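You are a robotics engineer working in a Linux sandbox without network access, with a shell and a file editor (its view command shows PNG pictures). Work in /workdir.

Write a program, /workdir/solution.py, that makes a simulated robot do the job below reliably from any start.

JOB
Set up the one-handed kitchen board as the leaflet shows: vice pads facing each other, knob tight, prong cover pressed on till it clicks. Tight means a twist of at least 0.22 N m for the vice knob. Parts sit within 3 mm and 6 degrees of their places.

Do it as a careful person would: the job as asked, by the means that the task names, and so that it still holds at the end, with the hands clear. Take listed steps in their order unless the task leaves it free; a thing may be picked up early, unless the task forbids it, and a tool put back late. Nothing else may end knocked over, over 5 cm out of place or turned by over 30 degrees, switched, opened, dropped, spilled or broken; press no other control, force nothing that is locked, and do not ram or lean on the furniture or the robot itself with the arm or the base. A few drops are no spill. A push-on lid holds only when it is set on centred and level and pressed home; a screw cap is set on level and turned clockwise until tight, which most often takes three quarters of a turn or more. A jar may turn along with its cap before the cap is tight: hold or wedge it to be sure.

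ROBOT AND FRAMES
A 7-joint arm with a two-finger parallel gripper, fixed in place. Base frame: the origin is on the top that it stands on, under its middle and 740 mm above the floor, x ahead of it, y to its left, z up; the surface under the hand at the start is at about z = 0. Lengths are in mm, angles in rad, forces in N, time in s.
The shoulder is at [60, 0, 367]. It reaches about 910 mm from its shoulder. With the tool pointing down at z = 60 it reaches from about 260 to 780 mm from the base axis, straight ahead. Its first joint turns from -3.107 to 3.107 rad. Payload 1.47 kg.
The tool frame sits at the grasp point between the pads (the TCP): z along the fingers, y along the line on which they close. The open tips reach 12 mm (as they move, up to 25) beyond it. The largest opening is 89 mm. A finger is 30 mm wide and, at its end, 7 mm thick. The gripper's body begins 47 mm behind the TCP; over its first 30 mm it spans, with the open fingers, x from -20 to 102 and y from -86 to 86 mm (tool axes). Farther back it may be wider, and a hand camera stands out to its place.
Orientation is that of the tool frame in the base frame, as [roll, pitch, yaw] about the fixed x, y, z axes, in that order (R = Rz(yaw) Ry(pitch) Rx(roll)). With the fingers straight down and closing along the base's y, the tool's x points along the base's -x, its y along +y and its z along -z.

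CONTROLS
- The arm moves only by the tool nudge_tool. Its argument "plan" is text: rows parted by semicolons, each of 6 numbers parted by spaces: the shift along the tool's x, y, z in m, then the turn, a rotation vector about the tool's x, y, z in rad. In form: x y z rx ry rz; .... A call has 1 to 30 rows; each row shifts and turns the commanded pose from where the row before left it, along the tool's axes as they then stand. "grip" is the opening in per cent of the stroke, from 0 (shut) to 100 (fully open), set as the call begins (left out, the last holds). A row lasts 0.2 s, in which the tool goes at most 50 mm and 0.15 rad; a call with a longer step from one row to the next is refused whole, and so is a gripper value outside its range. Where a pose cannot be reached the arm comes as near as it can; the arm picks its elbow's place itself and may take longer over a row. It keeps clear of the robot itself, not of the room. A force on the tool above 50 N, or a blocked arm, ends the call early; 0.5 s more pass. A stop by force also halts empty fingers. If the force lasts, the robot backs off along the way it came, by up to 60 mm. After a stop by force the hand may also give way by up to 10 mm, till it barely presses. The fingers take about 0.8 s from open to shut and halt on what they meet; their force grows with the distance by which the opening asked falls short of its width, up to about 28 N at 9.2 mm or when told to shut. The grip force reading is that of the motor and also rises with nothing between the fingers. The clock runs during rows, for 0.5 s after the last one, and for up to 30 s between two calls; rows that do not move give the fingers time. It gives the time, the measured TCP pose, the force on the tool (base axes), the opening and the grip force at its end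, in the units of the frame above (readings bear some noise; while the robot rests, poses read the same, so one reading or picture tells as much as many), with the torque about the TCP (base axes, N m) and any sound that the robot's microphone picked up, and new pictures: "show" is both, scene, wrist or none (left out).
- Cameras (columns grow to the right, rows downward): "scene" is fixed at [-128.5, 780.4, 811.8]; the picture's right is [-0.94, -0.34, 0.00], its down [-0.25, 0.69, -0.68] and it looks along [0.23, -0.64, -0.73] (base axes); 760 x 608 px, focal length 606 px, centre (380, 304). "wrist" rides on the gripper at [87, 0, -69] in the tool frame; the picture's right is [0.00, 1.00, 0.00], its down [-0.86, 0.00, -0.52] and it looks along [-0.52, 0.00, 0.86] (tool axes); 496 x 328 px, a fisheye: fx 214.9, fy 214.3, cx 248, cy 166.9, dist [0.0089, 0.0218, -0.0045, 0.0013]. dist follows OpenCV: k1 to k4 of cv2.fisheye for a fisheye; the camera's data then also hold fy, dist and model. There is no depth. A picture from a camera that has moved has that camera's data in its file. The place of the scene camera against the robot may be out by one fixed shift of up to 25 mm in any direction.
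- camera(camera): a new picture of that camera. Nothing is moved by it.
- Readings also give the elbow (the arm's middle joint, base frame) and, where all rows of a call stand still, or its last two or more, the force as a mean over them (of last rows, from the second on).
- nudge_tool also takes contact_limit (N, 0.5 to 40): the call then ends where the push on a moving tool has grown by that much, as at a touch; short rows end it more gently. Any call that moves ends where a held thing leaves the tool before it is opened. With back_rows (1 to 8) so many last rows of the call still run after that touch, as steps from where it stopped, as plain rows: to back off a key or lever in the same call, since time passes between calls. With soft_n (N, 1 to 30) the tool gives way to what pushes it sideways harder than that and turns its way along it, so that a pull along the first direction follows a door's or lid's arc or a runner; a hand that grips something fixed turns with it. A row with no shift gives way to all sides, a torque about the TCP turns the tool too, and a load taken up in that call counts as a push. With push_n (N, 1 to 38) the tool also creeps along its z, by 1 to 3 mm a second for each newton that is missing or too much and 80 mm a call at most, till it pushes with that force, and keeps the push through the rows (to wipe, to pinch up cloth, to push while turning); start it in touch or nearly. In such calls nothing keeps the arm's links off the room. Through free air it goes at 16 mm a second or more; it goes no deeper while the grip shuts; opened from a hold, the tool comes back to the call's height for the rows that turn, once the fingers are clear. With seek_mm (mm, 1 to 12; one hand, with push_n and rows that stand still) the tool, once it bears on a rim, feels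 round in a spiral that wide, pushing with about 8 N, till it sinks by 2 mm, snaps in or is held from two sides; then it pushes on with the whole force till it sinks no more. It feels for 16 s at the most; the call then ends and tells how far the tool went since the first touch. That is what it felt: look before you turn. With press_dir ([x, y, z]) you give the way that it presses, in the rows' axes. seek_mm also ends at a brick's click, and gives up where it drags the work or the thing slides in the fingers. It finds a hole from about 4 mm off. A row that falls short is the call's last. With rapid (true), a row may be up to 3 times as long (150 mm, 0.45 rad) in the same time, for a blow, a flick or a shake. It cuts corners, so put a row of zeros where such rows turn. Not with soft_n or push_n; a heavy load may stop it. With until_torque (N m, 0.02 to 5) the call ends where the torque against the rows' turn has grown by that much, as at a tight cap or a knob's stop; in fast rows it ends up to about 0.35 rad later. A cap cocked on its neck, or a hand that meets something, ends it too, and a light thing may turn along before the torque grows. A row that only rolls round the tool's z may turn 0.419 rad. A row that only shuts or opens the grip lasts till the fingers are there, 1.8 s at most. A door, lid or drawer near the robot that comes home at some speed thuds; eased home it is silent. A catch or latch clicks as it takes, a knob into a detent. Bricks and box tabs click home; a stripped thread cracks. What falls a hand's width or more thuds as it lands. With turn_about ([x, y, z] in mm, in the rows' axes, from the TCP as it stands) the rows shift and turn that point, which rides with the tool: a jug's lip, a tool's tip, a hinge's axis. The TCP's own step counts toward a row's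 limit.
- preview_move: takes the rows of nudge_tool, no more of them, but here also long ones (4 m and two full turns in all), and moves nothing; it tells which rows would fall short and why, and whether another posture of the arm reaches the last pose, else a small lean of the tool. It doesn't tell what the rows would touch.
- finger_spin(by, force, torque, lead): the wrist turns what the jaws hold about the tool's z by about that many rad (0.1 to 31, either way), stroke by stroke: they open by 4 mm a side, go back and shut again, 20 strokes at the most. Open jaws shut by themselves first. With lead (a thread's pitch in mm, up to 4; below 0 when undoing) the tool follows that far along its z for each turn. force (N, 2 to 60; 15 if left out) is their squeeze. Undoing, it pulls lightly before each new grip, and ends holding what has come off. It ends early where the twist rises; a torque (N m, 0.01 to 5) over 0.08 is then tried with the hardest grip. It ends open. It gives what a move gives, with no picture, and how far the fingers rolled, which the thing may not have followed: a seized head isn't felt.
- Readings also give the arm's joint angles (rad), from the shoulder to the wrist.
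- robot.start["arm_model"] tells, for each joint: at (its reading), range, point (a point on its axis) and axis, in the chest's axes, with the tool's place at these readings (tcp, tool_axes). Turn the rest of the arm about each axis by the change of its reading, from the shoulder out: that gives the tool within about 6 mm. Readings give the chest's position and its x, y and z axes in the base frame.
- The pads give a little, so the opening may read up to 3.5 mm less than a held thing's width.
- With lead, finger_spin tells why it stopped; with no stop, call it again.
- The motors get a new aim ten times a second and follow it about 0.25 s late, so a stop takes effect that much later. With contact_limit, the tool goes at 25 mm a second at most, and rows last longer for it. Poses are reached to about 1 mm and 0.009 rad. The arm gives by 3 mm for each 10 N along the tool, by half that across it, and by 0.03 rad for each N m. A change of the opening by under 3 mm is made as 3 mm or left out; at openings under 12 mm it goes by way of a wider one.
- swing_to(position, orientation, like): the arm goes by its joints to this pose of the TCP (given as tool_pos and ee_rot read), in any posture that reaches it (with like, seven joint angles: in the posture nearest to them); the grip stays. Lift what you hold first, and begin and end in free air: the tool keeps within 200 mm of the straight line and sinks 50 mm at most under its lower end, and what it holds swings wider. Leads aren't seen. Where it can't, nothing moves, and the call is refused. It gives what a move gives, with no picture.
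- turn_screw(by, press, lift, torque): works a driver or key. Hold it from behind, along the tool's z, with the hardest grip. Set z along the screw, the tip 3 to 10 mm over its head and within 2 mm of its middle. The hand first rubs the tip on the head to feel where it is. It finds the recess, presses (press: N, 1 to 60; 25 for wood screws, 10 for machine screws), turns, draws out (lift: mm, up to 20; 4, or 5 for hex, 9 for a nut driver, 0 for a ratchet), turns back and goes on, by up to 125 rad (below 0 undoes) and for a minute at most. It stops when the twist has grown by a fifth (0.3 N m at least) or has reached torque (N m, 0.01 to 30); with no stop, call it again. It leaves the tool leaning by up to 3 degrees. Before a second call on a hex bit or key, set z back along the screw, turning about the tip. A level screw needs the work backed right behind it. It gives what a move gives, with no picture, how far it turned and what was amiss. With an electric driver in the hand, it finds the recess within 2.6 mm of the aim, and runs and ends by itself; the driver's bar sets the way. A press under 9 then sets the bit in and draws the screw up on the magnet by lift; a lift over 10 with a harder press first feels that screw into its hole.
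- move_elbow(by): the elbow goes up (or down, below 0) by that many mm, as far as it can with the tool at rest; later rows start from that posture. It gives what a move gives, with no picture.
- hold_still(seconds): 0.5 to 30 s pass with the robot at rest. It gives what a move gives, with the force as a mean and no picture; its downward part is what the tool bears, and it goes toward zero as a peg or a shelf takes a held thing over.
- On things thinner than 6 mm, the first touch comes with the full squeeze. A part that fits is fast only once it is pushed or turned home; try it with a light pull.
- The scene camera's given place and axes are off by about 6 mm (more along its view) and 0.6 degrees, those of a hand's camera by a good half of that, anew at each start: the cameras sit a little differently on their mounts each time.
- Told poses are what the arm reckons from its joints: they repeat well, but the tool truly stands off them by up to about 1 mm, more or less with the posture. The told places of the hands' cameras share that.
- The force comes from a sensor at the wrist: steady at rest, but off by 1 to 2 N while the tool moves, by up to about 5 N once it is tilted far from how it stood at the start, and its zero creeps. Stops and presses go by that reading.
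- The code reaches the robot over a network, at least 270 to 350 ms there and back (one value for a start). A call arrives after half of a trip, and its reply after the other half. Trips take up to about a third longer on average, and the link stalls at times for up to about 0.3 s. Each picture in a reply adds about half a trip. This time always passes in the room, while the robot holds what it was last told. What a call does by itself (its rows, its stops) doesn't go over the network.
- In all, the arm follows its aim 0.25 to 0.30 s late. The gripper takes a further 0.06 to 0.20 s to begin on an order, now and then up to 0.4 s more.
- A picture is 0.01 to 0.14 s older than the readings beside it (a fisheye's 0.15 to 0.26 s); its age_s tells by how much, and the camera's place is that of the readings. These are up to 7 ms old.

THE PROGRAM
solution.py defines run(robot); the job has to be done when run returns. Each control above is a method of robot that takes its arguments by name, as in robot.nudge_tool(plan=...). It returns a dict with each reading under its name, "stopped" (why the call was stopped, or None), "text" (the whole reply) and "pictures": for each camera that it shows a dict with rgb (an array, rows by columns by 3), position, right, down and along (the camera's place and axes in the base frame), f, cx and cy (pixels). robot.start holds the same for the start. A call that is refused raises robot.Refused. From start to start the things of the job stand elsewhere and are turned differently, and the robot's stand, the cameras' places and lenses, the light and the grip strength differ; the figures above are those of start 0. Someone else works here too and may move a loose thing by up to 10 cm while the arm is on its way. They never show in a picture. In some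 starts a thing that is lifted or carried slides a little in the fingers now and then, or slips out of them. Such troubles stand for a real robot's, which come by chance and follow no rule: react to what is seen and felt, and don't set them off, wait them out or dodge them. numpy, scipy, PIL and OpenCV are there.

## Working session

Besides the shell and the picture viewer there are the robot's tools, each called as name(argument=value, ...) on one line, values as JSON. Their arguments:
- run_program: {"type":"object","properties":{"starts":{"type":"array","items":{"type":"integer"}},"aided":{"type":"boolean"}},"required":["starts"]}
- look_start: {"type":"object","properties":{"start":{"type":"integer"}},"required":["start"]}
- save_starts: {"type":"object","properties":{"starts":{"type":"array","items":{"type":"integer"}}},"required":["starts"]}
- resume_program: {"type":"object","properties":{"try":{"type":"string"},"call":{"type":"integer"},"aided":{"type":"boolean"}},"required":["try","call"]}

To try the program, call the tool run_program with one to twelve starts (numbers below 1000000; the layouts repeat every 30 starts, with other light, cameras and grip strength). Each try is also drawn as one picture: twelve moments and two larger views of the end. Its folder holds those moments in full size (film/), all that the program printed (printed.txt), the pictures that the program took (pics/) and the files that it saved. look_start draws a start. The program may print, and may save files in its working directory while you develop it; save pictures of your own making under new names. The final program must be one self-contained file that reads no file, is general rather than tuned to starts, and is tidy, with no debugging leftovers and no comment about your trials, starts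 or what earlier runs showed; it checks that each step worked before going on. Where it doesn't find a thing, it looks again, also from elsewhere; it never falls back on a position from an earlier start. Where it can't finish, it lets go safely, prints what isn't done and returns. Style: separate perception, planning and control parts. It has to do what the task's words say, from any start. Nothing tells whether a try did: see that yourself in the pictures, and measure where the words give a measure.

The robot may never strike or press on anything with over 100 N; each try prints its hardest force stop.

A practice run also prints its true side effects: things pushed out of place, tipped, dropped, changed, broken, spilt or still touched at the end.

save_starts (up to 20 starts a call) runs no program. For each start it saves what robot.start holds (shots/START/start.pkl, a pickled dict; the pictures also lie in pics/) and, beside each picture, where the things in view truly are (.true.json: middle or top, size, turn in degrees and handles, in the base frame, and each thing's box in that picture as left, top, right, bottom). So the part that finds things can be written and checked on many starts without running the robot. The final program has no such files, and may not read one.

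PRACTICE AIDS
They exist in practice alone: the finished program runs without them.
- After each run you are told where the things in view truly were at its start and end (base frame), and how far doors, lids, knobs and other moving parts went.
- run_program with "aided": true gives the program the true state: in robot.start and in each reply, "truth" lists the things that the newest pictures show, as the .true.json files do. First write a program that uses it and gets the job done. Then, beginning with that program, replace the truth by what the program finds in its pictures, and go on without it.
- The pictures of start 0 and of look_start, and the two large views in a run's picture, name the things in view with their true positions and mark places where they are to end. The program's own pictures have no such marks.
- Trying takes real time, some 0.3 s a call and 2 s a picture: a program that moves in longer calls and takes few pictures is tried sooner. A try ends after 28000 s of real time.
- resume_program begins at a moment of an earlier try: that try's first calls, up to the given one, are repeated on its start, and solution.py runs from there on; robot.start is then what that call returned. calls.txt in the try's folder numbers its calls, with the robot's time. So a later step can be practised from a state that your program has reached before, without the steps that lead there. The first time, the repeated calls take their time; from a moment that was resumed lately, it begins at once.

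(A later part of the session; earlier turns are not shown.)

```bash
cd /workdir && cat src/e_world.py
```

```text
# =============================================================================
# Perception: what lies where
# =============================================================================

# How far a pose may be off along and about x, y and z.
FLAT = np.array([20, 20, 0.3, 0.002, 0.002, 0.3])      # lying level on its support
LOOSE = np.array([20, 20, 4, 0.1, 0.1, 0.3])           # lying a little tilted
ASKEW = np.array([10, 10, 10, 0.3, 0.3, 0.3])          # lying in any way
SEATED = np.array([2, 2, 3, 0.03, 0.03, 0.03])         # in its seat on the board
HELD = np.array([0.1, 0.3, 0.1, 0.003, 0.002, 0.003])  # fast in the fingers; y is the closing axis
SLID = np.array([0.3, 0.3, 2, 0.003, 0.018, 0.003])    # slid along z between the pads
TRACKED = np.array([5, 5, 0.3, 0.001, 0.001, 0.02])    # the board since it was last seen
CROSS = np.array([(0, 0, 0), (1, 0, 0), (-1, 0, 0), (0, 1, 0), (0, -1, 0)])


class Thing:
    """A part or a block. Once it is fitted, seat is its pose on the board."""

    def __init__(self, kind, pose, quality=0.0, agreement=0.0, pixels=0.0):
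        self.kind, self.pose, self.seat = kind, pose, None
        self.quality, self.agreement, self.pixels = quality, agreement, pixels

    @property
    def solids(self):
        return placed(self.kind.solids, self.pose)

    @property
    def middle(self):
        return self.kind.middle(self.pose)

    @property
    def belief(self):
        return self.quality + self.agreement if self.pixels > 40 else 0.0

    @property
    def lowest(self):
        return self.pose[2, 3] - self.kind.reach(-self.pose[2, :3])


def nearest_views(views, point, count, occluders=()):
    """The views that show a point best."""
    around = point + 15 * CROSS
    merit = np.array([view.sees(around, occluders).mean() * view.scale(point) for view in views])
    return [views[k] for k in np.argsort(-merit)[:count] if merit[k] > 0]


def likeliest(things):
    """The thing that fits best and explains most."""
    most = max(1.0, *(abs(thing.agreement) * thing.pixels for thing in things))
    weight = 0.4 if things[0].kind is KNOB else 1.0
    return max(things, key=lambda thing: thing.quality + weight * thing.agreement * thing.pixels / most)


def gather(places, radius):
    """Means of the groups of places that lie close together, the largest group first."""
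    places, groups = np.array(places).reshape(-1, 3), []
    while len(places):
        near = np.linalg.norm(places[:, None] - places, axis=-1) < radius
        group = near[near.sum(1).argmax()]
        groups.append(places[group].mean(0))
        places = places[~group]
    return groups


class World:
    """The board, the leaflet and the loose things as they were last seen."""

    def __init__(self):
        self.calibration = Calibration()
        self.board = self.leaflet = self.last_lost = None
        self.things = []

    def of_kind(self, kind):
        return [thing for thing in self.things if thing.kind is kind]

    def loose(self, kind):
        return [thing for thing in self.of_kind(kind) if thing.seat is None]

    def missing(self):
        return [kind for kind, count in KIT.items() if len(self.of_kind(kind)) < count]

    def backdrop(self):
        leaflet = [] if self.leaflet is None else placed(LEAFLET_BODY, self.leaflet)
        return leaflet + [WALL.moved(self.board)]

    def solids(self, without=(), slab=True):
        """Everything that stands in the hand's way."""
        things = [s for thing in self.things if thing not in without for s in thing.solids]
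        return things + placed(BOARD_BODY[not slab:], self.board) + self.backdrop()

    def occluders(self, without=()):
        things = [s for thing in self.things if thing not in without for s in thing.solids if s.colour != 'air']
        return things + self.backdrop()

    def support(self, places):
        """The height of the table, board or block under places."""
        height = np.zeros(places.shape[:-1])
        blocks = [thing.solids[0] for thing in self.things if not thing.kind.grips]
        for solid in blocks + [BOARD_BODY[0].moved(self.board)]:
            over = solid.distance(places * (1, 1, 0) + solid.pose[2, 3] * UP) < 0
            height = np.where(over, solid.reach(UP), height)
        return height

    def in_work_area(self, places):
        return WORK_AREA.moved(self.board).distance(places) < 0

    def sits_in(self, thing, step):
        """Whether a part is in a step's seat, or part of the way into it."""
        miss = offset(thing.pose, self.board @ step.seat @ thing.kind.alike)
        return thing.kind is step.kind and (np.abs(miss) < (5, 5, step.entry - 1, 0.3, 0.3, 0.14)).all(-1).any()

    def shut_in(self, step):
        """Whether the part that goes on top of a step's part lies over it."""
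        seat = self.board @ step.seat
        return any(np.linalg.norm((thing.pose - seat)[:2, 3]) < 35 for thing in self.of_kind(step.under))

    def set_board(self, pose):
        self.board = pose
        for thing in self.things:
            if thing.seat is not None:
                thing.pose = pose @ thing.seat

    # ---- board and leaflet

    def find_board(self, views):
        """Search the views for a white rectangle of the board's size with the board's holes."""
        rng = np.random.default_rng(2)
        centre = np.array([250, 0, BOARD_TOP])
        matcher = Matcher(BOARD_OUTLINE, views, centre, [], span=2000)
        n = 2500
        radius, bearing = rng.uniform(130, 650, n), rng.uniform(-2.2, 1.7, n)
        poses = frame(np.stack([60 + radius * np.cos(bearing), radius * np.sin(bearing), np.full(n, BOARD_TOP)], 1),
                      about(UP, rng.uniform(0, PI, n)))
        scores, best = matcher.scores(poses), (0.0, None)
        for _ in range(4):
            top = poses[scores.argmax()]
            group = np.linalg.norm(poses[:, :3, 3] - top[:3, 3], axis=1) < 110
            pose = matcher.search(poses[None, group], np.array([25, 25, 0, 0, 0, 0.2]), rounds=7)[0][0]
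            scores[group] = -np.inf
            near = nearest_views(views, pose[:3, 3], 5)
            for turned in pose @ frame(axes=about(UP, [0, PI])) if near else ():
                fitted, quality = fit_edges(BOARD_MARKS, turned, FLAT, near, reaches=(8, 5, 3, 2))
                best = max(best, (quality, fitted), key=lambda entry: entry[0])
            if best[0] > 0.7:
                break
        if best[0] > 0.5:
            self.set_board(best[1])
        return best[0] > 0.5

    def balance_colours(self, views):
        """Set the camera's colour gains so that the board is white."""
        spots = carry(self.board, np.array([(x, y, 0.0) for x in (-120, -50, 0, 90) for y in (-30, 10, 95)]))
        colours = np.concatenate([sample(v.rgb, v.project(spots[v.sees(spots)])) for v in views])
        white = np.median(colours / colours.mean(1, keepdims=True), 0)
        self.calibration.gains = (self.calibration.gains / white).astype(np.float32)
        for view in views:
            view.develop()

    def track_board(self, views, held=()):
        """Fit the board anew to close views; False where it is not found near its last place."""
        occluders = [s for s in self.occluders() + list(held) if s.colour != 'air']
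        for reaches in ((4, 2, 1.5), (14, 10, 6, 3, 2, 1.5)):
            pose, quality = fit_edges(BOARD_MARKS, self.board, TRACKED, views, occluders, reaches)
            edges = [Edges(placed(BOARD_MARKS, pose), view, occluders, 2) for view in views]
            holes = np.concatenate([e.close[e.colours == 'hole'] for e in edges])
            log('board', round(quality, 2), len(holes), round(holes.sum() / max(len(holes), 1), 2), offset(pose, self.board))  #D
            if quality > 0.55 and holes.sum() >= 0.45 * len(holes):
                self.set_board(pose)
                return True
        return False

    def find_leaflet(self, views):
        """Search behind the board for the leaflet's lower edge and sides."""
        rng = np.random.default_rng(3)
        guess = self.board @ frame((0, 150, -BOARD_TOP)) if self.leaflet is None else self.leaflet
        views = nearest_views(views, guess[:3, 3], 6)
        matcher = Matcher(LEAFLET_OUTLINE, views, guess[:3, 3], [BOARD_SLAB.moved(self.board)], span=450)
        steps = rng.uniform(-1, 1, (400, 3)) * (130, 60, 0.2)
        poses = guess @ frame(steps * (1, 1, 0), about(UP, steps[:, 2]))
        pose = matcher.search(poses[None], np.array([15, 15, 0, 0, 0, 0.04]), rounds=6)[0][0]
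        found = matcher.agreement(pose)[0] > 0.3
        if found or self.leaflet is None:
            self.leaflet = pose if found else guess
        return found

    # ---- loose things

    def colour_spots(self, colour, views):
        """Places in the work area at which the views show blobs of a colour that no known thing explains."""
        known = [s.grown(4) for s in self.occluders() if s.colour == colour]
        largest = max(kind.radius for kind in KIT if kind.colour == colour)
        places = []
        for view in views:
            mask = view.tint(colour) > 0
            mask[mask] = first_hit(known, view.eye, view.rays(np.argwhere(mask)[:, ::-1]))[1] < 0
            _, _, stats, centroids = cv2.connectedComponentsWithStats(mask.astype(np.uint8))
            pixels, areas = centroids[1:], stats[1:, cv2.CC_STAT_AREA]
            spots = view.onto_level(pixels, 20.0)
            spots = view.onto_level(pixels, 20.0 + self.support(spots))
            areas = areas / view.scale(spots) ** 2
            sized = (areas > largest ** 2 / 25) & (areas < 4 * largest ** 2)
            places += list(spots[sized & view.sees(spots, self.backdrop(), 4) & self.in_work_area(spots)])
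        return gather(places, 0.6 * largest)

    def dark_spots(self, views, count=3):
        """The places that look most like a dark round thing."""
        x, y = np.meshgrid(spread(WORK_AREA.half[0], 4), spread(WORK_AREA.half[1], 4))
        places = carry(self.board @ WORK_AREA.pose, np.stack([x.ravel(), y.ravel(), 0 * x.ravel()], 1))
        places[:, 2] = self.support(places) + 22
        known, pocket = self.occluders(), BOARD_MARKS[-1].moved(shifted(self.board, 22 * UP))
        places = places[clearance(known + STAND + [pocket], places, 20) > 12]
        ring = about(UP, np.arange(12) * PI / 6)[:, :, 0]
        total, weight = np.zeros(len(places)), np.full(len(places), 0.1)
        for view in views:
            seen = np.nonzero(view.inside(view.project(places), 8) & (view.scale(places) > 0.27))[0]
            seen = seen[view.sees(places[seen], known, 6)]
            grey = np.log(view.value + 0.03)
            shades = [sample(grey, view.project(places[seen, None] + r * ring)) for r in (12, 15, 18, 26)]
            contrast = np.sort(np.minimum(shades[3] - np.minimum.reduce(shades[:3]), 0.4), 1)[:, 1:6].mean(1)
            dark = sample(view.value, view.project(places[seen])) < 0.5 * np.percentile(view.value, 97)
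            total[seen] += np.where(dark, contrast, -0.2) * view.scale(places[seen]) ** 2
            weight[seen] += view.scale(places[seen]) ** 2
        merit, spots = total / weight, []
        while len(spots) < count and merit.max() > 0.02:
            spots.append(places[merit.argmax()])
            merit[np.linalg.norm(places - spots[-1], axis=1) < 35] = 0
        return spots

    def judge(self, kind, pose, tight, loose, views, without=()):
        """A thing fitted to the views from a pose, with the measures of how well it explains them."""
        occluders = self.occluders(without) + [BOARD_SLAB.moved(self.board)]
        pose, quality = fit_part(kind, pose, tight, loose, views, occluders)
        return Thing(kind, pose, quality, *Matcher(kind, views, kind.middle(pose), occluders).agreement(pose))

    def at_rest(self, kinds, place, views, occluders):
        """The likeliest things that lie on the table, the board or a block at a place."""
        ring = 2.2 * about(UP, spread(PI, PI / 4))[:, 0]
        guesses, things = [], []
        for kind in kinds:
            size = 0.3 * max(kind.radius, 30)
            around = np.concatenate([CROSS, ring]) if kind.grips else CROSS
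            for height in np.unique(self.support(place + 12 * CROSS).round()) if kind.grips else [0.0]:
                matcher = Matcher(kind, views, np.r_[place[:2], height + 18], occluders)
                for rank, up in enumerate(kind.rests):
                    turning = not (kind.round and abs(up[2]) > 0.99)
                    headings = (np.arange(24) * PI / 12).reshape(4, 6, 1) if turning else np.zeros((1, 1, 1))
                    poses = kind.resting(up, np.r_[place[:2], height] + size * around, headings)
                    scatter = np.array([0.7 * size, 0.7 * size, 0, 0, 0, 0.15 * turning])
                    found = matcher.search(poses.reshape(len(headings), -1, 4, 4), scatter, rounds=4, keep=2)
                    guesses += [(score * 0.98 ** rank, rank, matcher, pose, scatter) for pose, score in zip(*found)]
        for _, rank, matcher, pose, scatter in sorted(guesses, key=lambda guess: -guess[0])[:6]:
            kind, body = matcher.shape, matcher.shape.solids[0].pose
            pose = matcher.search(pose[None, None], scatter * 0.35, keep=2)[0][0]
            pose, quality = fit_part(kind, pose, FLAT, None if kind.round else LOOSE, views, occluders)
            twin = nudged(pose @ body, np.r_[0, 0, 0, PI * UP]) @ inverse(body)
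            pose = max([pose, twin], key=lambda candidate: matcher.agreement(candidate)[0])
            things.append(Thing(kind, pose, quality - 0.03 * rank, *matcher.agreement(pose)))
        return things

    def by_outline(self, kind, place, views, occluders):
        """The things at rest near a place whose outlines fit best. Shade misleads a search for black by colour."""
        places = np.concatenate([place + 7 * CROSS, place + 15 * CROSS[1:]])
        places[:, 2] = self.support(places)
        poses = np.concatenate([kind.resting(up, places[:, None], kind.headings(up, PI / 6)).reshape(-1, 4, 4)
                                for up in kind.rests])
        rough = [fit_part(kind, pose, FLAT, None, views, occluders, reaches=(6, 3, 2)) for pose in poses]
        return [self.judge(kind, pose, FLAT, None, views) for pose, _ in sorted(rough, key=lambda fit: -fit[1])[:5]]

    def askew(self, kind, place, views, occluders):
        """The likeliest poses of a part that has come to lie on a rim or on another thing, as things."""
        matcher = Matcher(kind, views, place, occluders)
        rolls = about(UP, np.zeros(1) if kind.round else spread(PI, PI / 4))
        axes = np.array([swing_onto(UP, up) for up in sphere_directions(12)])[:, None] @ rolls
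        poses, scores = matcher.search(frame(place - axes @ kind.centre, axes), ASKEW * 0.7, rounds=6, keep=3)
        rough = [fit_part(kind, pose, ASKEW, None, views, occluders) for pose in poses[np.argsort(-scores)[:8]]]
        return [self.judge(kind, pose, ASKEW, None, views) for pose, _ in sorted(rough, key=lambda fit: -fit[1])[:3]]

    def doubt(self, things, by, occluders):
        """The things with their quality lowered by some amount, and more so for those that float or sink in."""
        for thing in things:
            points = carry(thing.pose, thing.kind.cloud)
            points = points[POCKET_HOLLOW.moved(self.board).distance(points) > 0]
            if not any(self.sits_in(thing, step) for step in STEPS):
                gap = clearance(occluders + [TABLE], points, 12).min()
                thing.quality -= np.clip(0.04 * (gap - 2.5), 0, 0.3) + np.clip(0.12 * (-gap - 2.5), 0, 0.8)
            thing.quality -= by
        log('  ', *['%s up%s q%.2f a%.2f p%d |' % (t.kind.name[:7], t.pose[2, :3].round(1), t.quality, t.agreement, t.pixels) for t in things], level=1)  #D
        return things

    def identify(self, kinds, place, views, hint=None):
        """The thing, of one of the kinds and lying in any way, that best explains the views at a place."""
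        occluders = self.occluders() + [BOARD_SLAB.moved(self.board)]
        views = nearest_views(views, place, 4, occluders)
        if not views:
            return Thing(kinds[0], frame(place))
        things = [] if hint is None else [self.judge(hint.kind, hint.pose, FLAT, LOOSE, views)]
        for step in STEPS:
            seat = self.board @ step.seat
            if step.kind in kinds and np.linalg.norm((step.kind.middle(seat) - place)[:2]) < 20:
                things.append(self.judge(step.kind, seat, SEATED, ASKEW, views))
        resting = self.at_rest(kinds, place, views, occluders)
        best = likeliest(self.doubt(things, 0.1, occluders) + self.doubt(resting, 0, occluders))
        for search, by in [(self.by_outline, 0)] * (best.kind is KNOB) + [(self.askew, 0.12)]:
            if best.kind.grips and best.quality < 0.55 and best.agreement > 0.15 and views[0].scale(place) > 0.65:
                best = likeliest([best] + self.doubt(search(best.kind, best.middle, views, occluders), by, occluders))
        return best

    def admit(self, thing):
        """Take in a newly seen thing. Where the kit has no more of its kind, one of them has been moved here."""
        points, others = carry(thing.pose, thing.kind.points), self.occluders()
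        inside = clearance(others, points, 2) < 0
        shared = clearance([s for s in others if s.colour == thing.kind.colour], points, 4) < 3
        if thing.belief < 0.85 or inside.mean() > 0.15 or shared.mean() > 0.25:
            return
        if thing.kind not in self.missing():
            moves = {old: np.linalg.norm(old.middle - thing.middle) for old in self.loose(thing.kind)}
            if thing.belief < 1.45 or thing.pixels < 500 or min(moves.values(), default=np.inf) > 160:
                return
            self.things.remove(min(moves, key=moves.get))
        self.things.append(thing)
        log('admit', thing.kind.name, thing.middle.round(1), thing.pose[2, :3].round(2), 'q%.2f a%.2f p%d' % (thing.quality, thing.agreement, thing.pixels))  #D

    def detect(self, views):
        """Add the things that the views show and that no known thing explains."""
        for colour in dict.fromkeys(kind.colour for kind in KIT):
            kinds = [kind for kind in self.missing() if kind.colour == colour]
            if colour == 'black':
                spots = self.dark_spots(views) if kinds else []
            else:
                spots = self.colour_spots(colour, views)[:6 if kinds else 1]
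            kinds = kinds or [kind for kind in KIT if kind.colour == colour and self.loose(kind)]
            found = [self.identify(kinds, spot, views) for spot in spots if kinds]
            for thing in sorted(found, key=lambda thing: -thing.belief):
                self.admit(thing)

    def review(self, views, doubted=None):
        """Refit the loose things that close views show, forget those that are gone, and add new ones.

        A doubted thing is identified from scratch.
        """
        for thing in [thing for thing in self.things if thing.seat is None and thing is not doubted]:
            points, occluders = carry(thing.pose, thing.kind.points[::5]), self.occluders([thing])
            seen = [v for v in views if v.scale(thing.middle) > 0.6 and v.sees(points, occluders).mean() > 0.7]
            if seen:
                fresh = self.judge(thing.kind, thing.pose, FLAT, None, seen, [thing])
                if fresh.belief < 0.6:
                    log('forget', thing.kind.name, thing.middle.round(), 'q%.2f a%.2f p%d' % (fresh.quality, fresh.agreement, fresh.pixels))  #D
                    self.things.remove(thing)
                elif fresh.belief > 1.3 and len(seen) > 1:
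                    thing.pose = fresh.pose
        if doubted is not None:
            self.things.remove(doubted)
            self.admit(self.identify([doubted.kind], doubted.middle, views, doubted))
        self.detect(views)

    def fit_held(self, kind, in_hand, view, down):
        """A held part's pose in the hand, and how well the view agrees with it (below 0: not at all).

        The pose stays as it was unless the view clearly shows a slide. A slide runs between the pads, mostly
        downwards; down is the direction that this had in the hand when the part was last seen.
        """
        start, closing, occluders = view.tool @ in_hand, view.tool[:3, 1], self.occluders()
        if kind is PEG:
            # The grip squashes its rubber sides, so only its ends tell where it is.
            occluders += [box((-60, 60), side * (view.opening / 2 - np.array([2, -2])), (-30, 90)).moved(view.tool)
                          for side in (-1, 1)]
        downs = np.array([view.tool[:3, :3] @ down, -UP])
        downs = unit(downs - np.outer(downs @ closing, closing))
        along = unit(downs.sum(0))
        axes = np.stack([np.cross(closing, along), closing, along], 1)
        sigma = SLID + (0.3 * np.linalg.norm(downs[0] - downs[1]), 0, 0, 0, 0, 0)
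        pose, quality = start, fit_part(kind, start, HELD, None, [view], occluders, axes)[1]
        least = quality + 0.15
        log('      still q%.2f' % quality, level=1)  #D
        for slide in (0, 5, 10) if least < 1 else ():
            other, fit = fit_part(kind, shifted(start, slide * along), sigma, None, [view], occluders, axes)
            log('      slid q%.2f' % fit, offset(other, start) @ np.kron(np.eye(2), axes), level=1)  #D
            if fit > least:
                pose, quality, least = other, fit, fit + 0.05
        if np.linalg.norm(carry(pose, kind.cloud) - carry(start, kind.cloud), axis=1).max() < 1.7:
            pose = start
        agreement = Matcher(kind, [view], kind.middle(pose), [], 80).agreement(pose)[0]
        return inverse(view.tool) @ pose, max(agreement, quality - 0.65)

    def misfit(self, thing, step, views):
        """The part as the views show it near a step's seat, and its shift and turn from there in the seat's axes."""
        seat = self.board @ step.seat
        start = min(seat @ thing.kind.alike, key=lambda pose: np.linalg.norm(offset(pose, thing.pose)[3:]))
        seen = self.judge(thing.kind, start, SEATED, LOOSE * (1, 1, 3, 1, 1, 1), views, [thing])
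        miss = offset(seen.pose, start) @ np.kron(np.eye(2), seat[:3, :3])
        miss[:3] = (seen.middle - thing.kind.middle(start)) @ seat[:3, :3]
        return seen, miss * (1, 1, 1, 1, 1, not thing.kind.round)
```

```bash
cd /workdir && cat src/i_worker.py src/j_job.py | head -420
```

```text
# =============================================================================
# Control: looking, travelling and handling
# =============================================================================

DRAG_FORCE = 7.0


class Worker:
    """Looks at things, takes them up and lets them go, and keeps the known world up to date."""

    def __init__(self, robot):
        self.arm, self.world = Arm(robot), World()
        self.planner = Planner(self.world)
        self.held, self.width, self.in_hand = None, 0.0, np.eye(4)
        self.down, self.unsure = UP, False

    # ---- travelling

    @property
    def cloud(self):
        hand = hand_cloud(round(self.arm.opening))
        return hand if self.held is None else np.concatenate([hand, carry(self.in_hand, self.held.kind.cloud)])

    @property
    def obstacles(self):
        return [UNKNOWN_ROOM] if self.world.board is None else self.world.solids()

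    def rise(self):
        hover = hover_pose(self.arm.pose, self.cloud, self.obstacles)
        if hover[2, 3] > self.arm.pose[2, 3] + 4 and carry(self.arm.pose, self.cloud)[:, 2].min() < HOVER + 40:
            self.arm.line(hover, 8)
            self.feel_load()

    def travel(self, q):
        """Go to a posture by a clear path; False where there is none or the arm does not follow it."""
        self.rise()
        for margin in (22, 12):
            path = plan_path(self.arm.joints, q, self.cloud, self.obstacles + [LAYER], margin)
            if path is not None:
                break
        else:
            path = route_over(self.arm.joints, q, self.cloud, self.obstacles + [LAYER])
        for corner in path or ():
            for posture in between(self.arm.joints, corner, Arm.SWING_STEP):
                arrived = self.arm.swing(posture)
                self.feel_load()
                if not arrived:
                    log('   did not arrive', posture, self.arm.joints, self.arm.reply['text'][:500].replace('\n', ' '))  #D
                    return False
        return path is not None

    def fly_over(self, tool, posture):
        """Travel to above a tool pose, in a posture from which the arm can go straight down to it."""
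        hover = hover_pose(tool, self.cloud, self.obstacles)
        q, cost = best_postures(hover[None], self.obstacles, posture)
        if not (np.isfinite(cost[0]) and self.travel(q[0]) and self.arm.reaches(tool)):
            log('   not reached:', self.arm.preview(tool), self.arm.joints, posture, hover[:3, 3], self.arm.reply['text'][:400].replace('\n', ' '))  #D
            self.planner.vetoes.append(tool)
            raise OutOfReach('the arm cannot go down there')

    def descend(self, tool, above=0.0):
        """Go down to a pose, or to some height above it, through what should be free air."""
        goal = shifted(tool, above * UP)
        self.arm.settle(shifted(tool, (self.arm.pose[2, 3] - tool[2, 3]) * UP), 1.5)
        arrived = self.arm.line(goal, 3.0, contact_limit=8)
        self.feel_load()
        if not arrived and self.arm.pose[2, 3] > goal[2, 3] + 2:
            self.planner.vetoes.append(tool)
            raise Setback('something is in the way')
        self.arm.settle(goal)

    # ---- looking

    def view(self):
        picture = self.arm.picture()
        view = View(picture, self.arm.pose, self.arm.opening, self.world.calibration)
        if self.held is not None:
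            view.load = placed(self.held.kind.solids, view.tool @ self.in_hand)
        return view

    def views_from(self, postures):
        return [self.view() for q in postures if self.travel(q)]

    def look_at(self, place, count, distance=190, without=(), views=()):
        """The given views and some more of a place, from other sides."""
        taken = [unit(place - view.eye) for view in views]
        postures = viewpoints(place, distance, count, self.arm.joints, self.cloud, self.obstacles,
                              self.world.occluders(without), taken)
        return list(views) + self.views_from(postures)

    def follow_board(self, views):
        """Make sure of the board's place; where it is no longer there, search for it from higher up."""
        if views and self.world.track_board(views, views[-1].load):
            return
        views = self.look_at(self.world.board[:3, 3], 3, 330)
        if not views or not (self.world.track_board(views) or self.world.find_board(views)):
            raise Setback('the board is not in sight')
        self.world.find_leaflet(views)
        raise Setback('the board has moved')

    # ---- taking up and letting go

    def feel_load(self):
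        """Notice when the fingers have shut on nothing."""
        if self.held is not None and (self.arm.opening < self.width - 5.5 or self.arm.said('left the tool')):
            log('LOST', self.held.kind.name, self.arm.opening, self.arm.pose[:3, 3])  #D
            self.held = None
            self.world.last_lost = self.arm.pose[:3, 3] * (1, 1, 0)
            raise Setback('the part slipped out')

    def see_load(self, view):
        """Refit the held part's pose in the hand; True where it has slid."""
        self.feel_load()
        before = self.in_hand
        self.in_hand, agreement = self.world.fit_held(self.held.kind, before, view, self.down)
        self.down, slid = -view.tool[2, :3], not np.allclose(self.in_hand, before, atol=1e-3)
        log('   in hand a%.2f' % agreement, offset(self.in_hand, before) if slid else '')  #D
        if agreement < 0:
            raise Setback('the part sits badly in the fingers')
        self.unsure |= slid
        return slid

    def take_hold(self, thing, plan, views):
        """Make sure from above that a part still lies where it was seen, and grip it. No grasp is tried twice."""
        kind, thing.pose = thing.kind, plan.poses[0]
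        self.fly_over(thing.pose @ plan.hold, plan.postures[0])
        self.planner.vetoes.append(thing.pose @ plan.hold)
        view = self.view()
        fresh = self.world.judge(kind, thing.pose, FLAT * (0.05, 0.05, 1, 1, 1, 0.05), None, [view], [thing])
        log('   pre-grasp q%.2f a%.2f' % (fresh.quality, fresh.agreement), offset(fresh.pose, thing.pose))  #D
        faded = fresh.belief < 0.6 * thing.belief and fresh.quality < 0.7
        if faded or np.linalg.norm(fresh.middle - thing.middle) > 3.5:
            raise Setback('the part is no longer where it was')
        thing.pose = self.world.judge(kind, thing.pose, FLAT, None, views + [view], [thing]).pose
        self.descend(thing.pose @ plan.hold)
        before = self.arm.pose
        self.arm.grip(0)
        log('   gripped', self.arm.opening, self.arm.reply['gripper_force'], offset(self.arm.pose, thing.pose @ plan.hold), self.arm.force)  #D
        if not plan.width - 5 < self.arm.opening < plan.width + 2:
            raise Setback('the fingers did not close on the part')
        self.world.things.remove(thing)
        self.held, self.width, self.in_hand = thing, plan.width, squared(inverse(before) @ thing.pose, plan.hold)
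        self.down, self.unsure = -before[2, :3], False

    def drag_out(self, thing, tool, shift, posture):
        """Press on a part that the fingers cannot get round, and draw it into the open."""
        arm = self.arm
        log('drag', tool[:3, 3], tool[:3, 2], shift)  #D
        arm.grip(0)
        self.fly_over(shifted(tool, shift), posture)
        self.descend(shifted(tool, shift))
        self.planner.vetoes.append(tool)
        deepest = min(PRESS_GAP + 16, carry(tool, hand_cloud(0))[:, 2].min() - thing.lowest - 2)
        if arm.line(tool, 4, contact_limit=6) and not arm.line(shifted(tool, -deepest * UP), 0.9, contact_limit=3):
            log('   pressed', offset(arm.pose, tool), arm.force)  #D
            start = arm.pose
            arm.run([Arm.STILL] * 3 + arm.rows_to(shifted(start, shift), 4.5), contact_limit=DRAG_FORCE + 14,
                    push_n=DRAG_FORCE, press_dir=(-start[2, :3]).tolist())
            log('   dragged', offset(arm.pose, tool), arm.force, arm.reply['text'][-200:].replace('\n', ' '))  #D
            thing.pose = shifted(thing.pose, (arm.pose - start)[:3, 3] * (1, 1, 0))
        arm.line(shifted(arm.pose, (tool[2, 3] - arm.pose[2, 3]) * UP))
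        arm.line(shifted(tool, shift), 4, contact_limit=12)
        self.rise()

    def let_go(self, play=PLAY):
        thing, self.held = self.held, None
        thing.pose = self.arm.pose @ self.in_hand
        self.world.things.append(thing)
        self.arm.grip(self.width + play)
        self.rise()
        return thing

    def touch_down(self, tool, force, beyond=0.0):
        """Sink slowly towards a pose until the hand presses with a force.

        Gives how far above the pose it ends, and whether something clicked.
        """
        unloaded = self.arm.force
        self.arm.line(shifted(tool, -(beyond + force / Arm.STIFFNESS) * UP), 0.9, contact_limit=force)
        above, clicked = self.arm.pose[2, 3] - tool[2, 3], self.arm.said('snap', 'click')
        log('   touch', offset(self.arm.pose, tool), self.arm.force - unloaded, self.arm.said('snap', 'click'))  #D
        self.arm.ease(unloaded)
        return above, clicked

    @property
    def grip(self):
        return Grip(self.width, inverse(self.in_hand)[None], np.zeros(1))

    def lay_down(self, pose=None):
        """Set the held part on the free table; in a given pose if that can be done."""
        for _ in range(7):
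            plan = self.planner.putting_away(self.held, self.grip, pose)
            if plan is None:
                break
            pose = plan.poses[0]
            tool = pose @ plan.hold
            try:
                self.fly_over(tool, plan.postures[0])
            except OutOfReach:
                continue
            if self.see_load(self.view()):
                continue
            self.descend(tool, 8)
            if self.see_load(self.view()):
                continue
            self.touch_down(tool, 3.5, beyond=3)
            self.let_go(WIDE_PLAY)
            return
        raise Setback('the part cannot be laid down as it is held')

    def free_hand(self):
        """After a setback: get clear, and set down whatever the hand holds."""
        for plan_it in (True, True, False):
            try:
                if self.held is None and self.arm.pose[2, 3] < HOVER and self.arm.opening < self.width + 3:
                    self.arm.grip(self.arm.opening + PLAY)
                self.rise()
                if self.held is not None and plan_it:
                    self.lay_down()
                elif self.held is not None:
                    self.drop_gently()
                return
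            except Setback:
                log('   free_hand:', __import__('sys').exc_info()[1])  #D
                continue

    def drop_gently(self):
        """Lower a part whose pose in the hand is unsure onto a free spot until it touches, and open."""
        spots = self.planner.free_spots(self.held)
        tools = frame(spots[:, None] + (0, 0, 40), about(UP, spread(PI, PI / 4)) @ POINTING_DOWN).reshape(-1, 4, 4)
        q, cost = best_postures(tools, self.obstacles)
        cost -= 0.1 * clearance(self.obstacles + STAND, carry(tools, hand_cloud(FULL_OPENING))).min(-1, initial=60)
        if len(tools):
            self.fly_over(tools[cost.argmin()], q[cost.argmin()])
        lowest = shifted(self.arm.pose, (tip_depth(self.width) + 3 - self.arm.pose[2, 3]) * UP)
        self.arm.line(lowest, 1.5, contact_limit=4)
        self.let_go(WIDE_PLAY)


# =============================================================================
# Control: the job
# =============================================================================

class Job(Worker):
    """Surveys the table and works through the leaflet's steps."""

    ATTEMPTS = 20

    def __init__(self, robot):
        super().__init__(robot)
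        self.done, self.troubles, self.attempts = {}, {}, [0] * len(STEPS)
        self.board_origin = None

    # ---- finding things

    def survey(self):
        """Look all round, find the board, correct the camera on it, and find everything else."""
        arm, world = self.arm, self.world
        arm.line(shifted(arm.pose, max(0, 380 - arm.pose[2, 3]) * UP), 40)
        views = []
        for radius, height in ((480, 520), (380, 560), (560, 500)):
            views += self.views_from(survey_postures(radius, height, arm.pose[1, 3] > 0))
            if not (views and world.find_board(views)):
                continue
            world.balance_colours(views)
            world.find_leaflet(views)
            close = self.views_from(calibration_postures(world.board, self.cloud, self.obstacles))
            board, quality = calibrate(world.board, close + nearest_views(views, world.board[:3, 3], 4), [])
            log('calibrated', len(close), quality, board[:3, 3], offset(world.calibration.mount, np.eye(4)))  #D
            if quality > 0.6:
                break
        else:
            raise Setback('the board was not found')
        world.set_board(board)
        self.board_origin = board[:3, 3]
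        world.detect(views + close)
        if world.missing():
            self.search(world.missing())

    def search(self, kinds):
        """Look over the table bit by bit, from where a part was last lost outwards, until the kinds are found."""
        world = self.world
        grid = np.array([(x, y, -10.0) for x in (-440, -220, 0, 220, 440) for y in (-170, 140)])
        places = [place for place in carry(world.board, grid) if clearance(STAND, place + 70 * UP) > 0]
        origin = self.arm.pose[:3, 3] if world.last_lost is None else world.last_lost
        places = [origin * (1, 1, 0)] + sorted(places, key=lambda place: np.linalg.norm(place - origin))
        world.last_lost = None
        self.arm.grip(FULL_OPENING)
        for place in places:
            if not set(kinds) & set(world.missing()):
                return
            log('search', place.round(), [k.name for k in world.missing()])  #D
            views = self.look_at(place, 2, 300)
            if views:
                world.review(views)

    def tell_ends(self, thing, views):
        """Turn a part's pose end for end where its marked end is not where the pose has it. Gives all the views."""
        body, occluders, vote = thing.solids[0], self.world.occluders([thing]), 0.0
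        for more in (0, 2, 2) if thing.kind in MARKED_END else ():
            views = self.look_at(thing.middle, more, without=[thing], views=views) if more else views
            vote = sum(end * blemish(body, end * MARKED_END[thing.kind], view, occluders)
                       for end in (1, -1) for view in views)
            log('   ends', round(vote, 2))  #D
            if abs(vote) > 0.1:
                break
        if vote < 0:
            thing.pose = body.pose @ frame(axes=about(EX, PI)) @ inverse(thing.kind.solids[0].pose)
        return views

    def locate(self, kind):
        """A loose part of a kind, freshly measured from close by, and the views of it.

        One that lies on the board comes first, since it may be in the way of the others.
        """
        world = self.world
        for _ in range(5):
            if not world.loose(kind):
                self.search([kind])
            if not world.loose(kind):
                break
            thing = max(world.loose(kind),
                        key=lambda t: (world.support(t.middle) == BOARD_TOP, self.planner.elbow_room(t)))
            place = thing.middle
            self.arm.grip(FULL_OPENING)
            views = self.look_at(place, 3, without=[thing])
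            if not views:
                raise Setback('the %s cannot be seen from close by' % kind.name)
            known = list(world.things)
            world.review(views, thing)
            for found in world.loose(kind):
                if found not in known and np.linalg.norm(found.middle - place) < 30:
                    return found, self.tell_ends(found, views)
            if not world.loose(kind):
                world.last_lost = place
        raise Setback('the %s was not found' % kind.name)

    # ---- single actions

    def make_room(self, index, least=0):
        """Slide the board out from the robot's stand, with the shut fingers in its pocket. True if it was moved.

        It goes as far as the hand needs to reach the seats from a step on, and no less than least.
        """
        world, arm = self.world, self.arm
        in_pocket = frame((*POCKET, tip_depth(0) - 8), about(UP, [0, PI]) @ POINTING_DOWN)
        for done in range(3):
            allowed = BOARD_LEEWAY - 0.9 * np.linalg.norm(world.board[:3, 3] - self.board_origin)
            shift = min(max(self.planner.shove(index), 0 if done else least), allowed)
            if shift < 5 or clearance(world.solids(slab=False), (world.board @ in_pocket)[0, :3, 3]) < 8:
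                return done > 0
            arm.grip(0)
            q, cost = best_postures(world.board @ in_pocket, self.obstacles)
            self.fly_over(world.board @ in_pocket[cost.argmin()], q[cost.argmin()])
            self.follow_board([self.view()])
            self.descend(world.board @ in_pocket[cost.argmin()])
            start, way = arm.pose, world.board[:3, 1]
            # Short strokes that rise a little keep the board's feet from digging in.
            for _ in range(int(shift / 2) + 4):
                if (arm.pose - start)[:3, 3] @ way < shift + POCKET_PLAY - 1.5:
                    arm.line(shifted(arm.pose, 4 * way + 0.4 * UP), 1.4, contact_limit=14)
            log('   shoved', shift, arm.pose[:3, 3] - start[:3, 3], arm.force)  #D
            world.set_board(shoved(world.board, max(0.0, (arm.pose - start)[:3, 3] @ way - POCKET_PLAY)))
            arm.line(shifted(arm.pose, -POCKET_PLAY * way))
            self.follow_board(self.look_at(world.board[:3, 3], 1, 260))
        return True

    def plan(self, thing, step):
        """A part's next move as the robot confirms it can make it, or None; and whether it leads to the seat."""
        for _ in range(8):
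            plan, direct = self.planner.transfer(thing, step)
            if plan is None:
                break
            self.arm.grip(plan.width + PLAY)
            barred = [pose @ plan.hold for pose in plan.poses if not self.arm.could_reach(pose @ plan.hold)]
            log('plan', direct, show(plan), *['BARRED %s %s' % (b[:3, 3].round(), self.arm.preview(b)) for b in barred])  #D
            if not barred:
                return plan, direct
            self.planner.vetoes += barred
        return None, False

    def line_up(self, step):
        """Bring the held part to just above its seat.

        Gives the tool's pose at which the part is to be let go, and how far above that it may first meet something.
        """
        world = self.world
        for _ in range(8):
            plan = self.planner.fitting(step, self.grip)
            if plan is None:
                break
            goal = inverse(world.board) @ plan.poses[0]
            drop = step.entry - (goal[2, 3] - step.seat[2, 3])
            try:
                self.fly_over(plan.poses[0] @ inverse(self.in_hand), plan.postures[0])
            except OutOfReach:
                continue
            for close in (False, True):
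                view = self.view()
                slid = self.see_load(view)
                self.follow_board([view])
                if slid or np.linalg.norm((world.board @ goal - plan.poses[0])[:3, 3]) > 4:
                    break
                tool = world.board @ goal @ inverse(self.in_hand)
                if close:
                    self.arm.settle(shifted(tool, (drop + 3) * UP), 0.2)
                    return tool, drop
                self.descend(tool, drop + 5)
        raise Setback('the part cannot be fitted as it is held')

    def insert(self, step):
        """Set the held part into its seat and push it home; a knob is only set onto its stud. True at a click."""
        arm = self.arm
        for attempt in range(4):
            tool, drop = self.line_up(step)
            log('   lined up', offset(arm.pose, tool))  #D
            allowed = drop - 1.2 if step.kind is KNOB else 0.36 * drop
            beyond = -step.push / Arm.STIFFNESS if drop < step.entry - 1 else 3
            above, clicked = self.touch_down(tool, step.push, beyond)
            if above > allowed and attempt:
```

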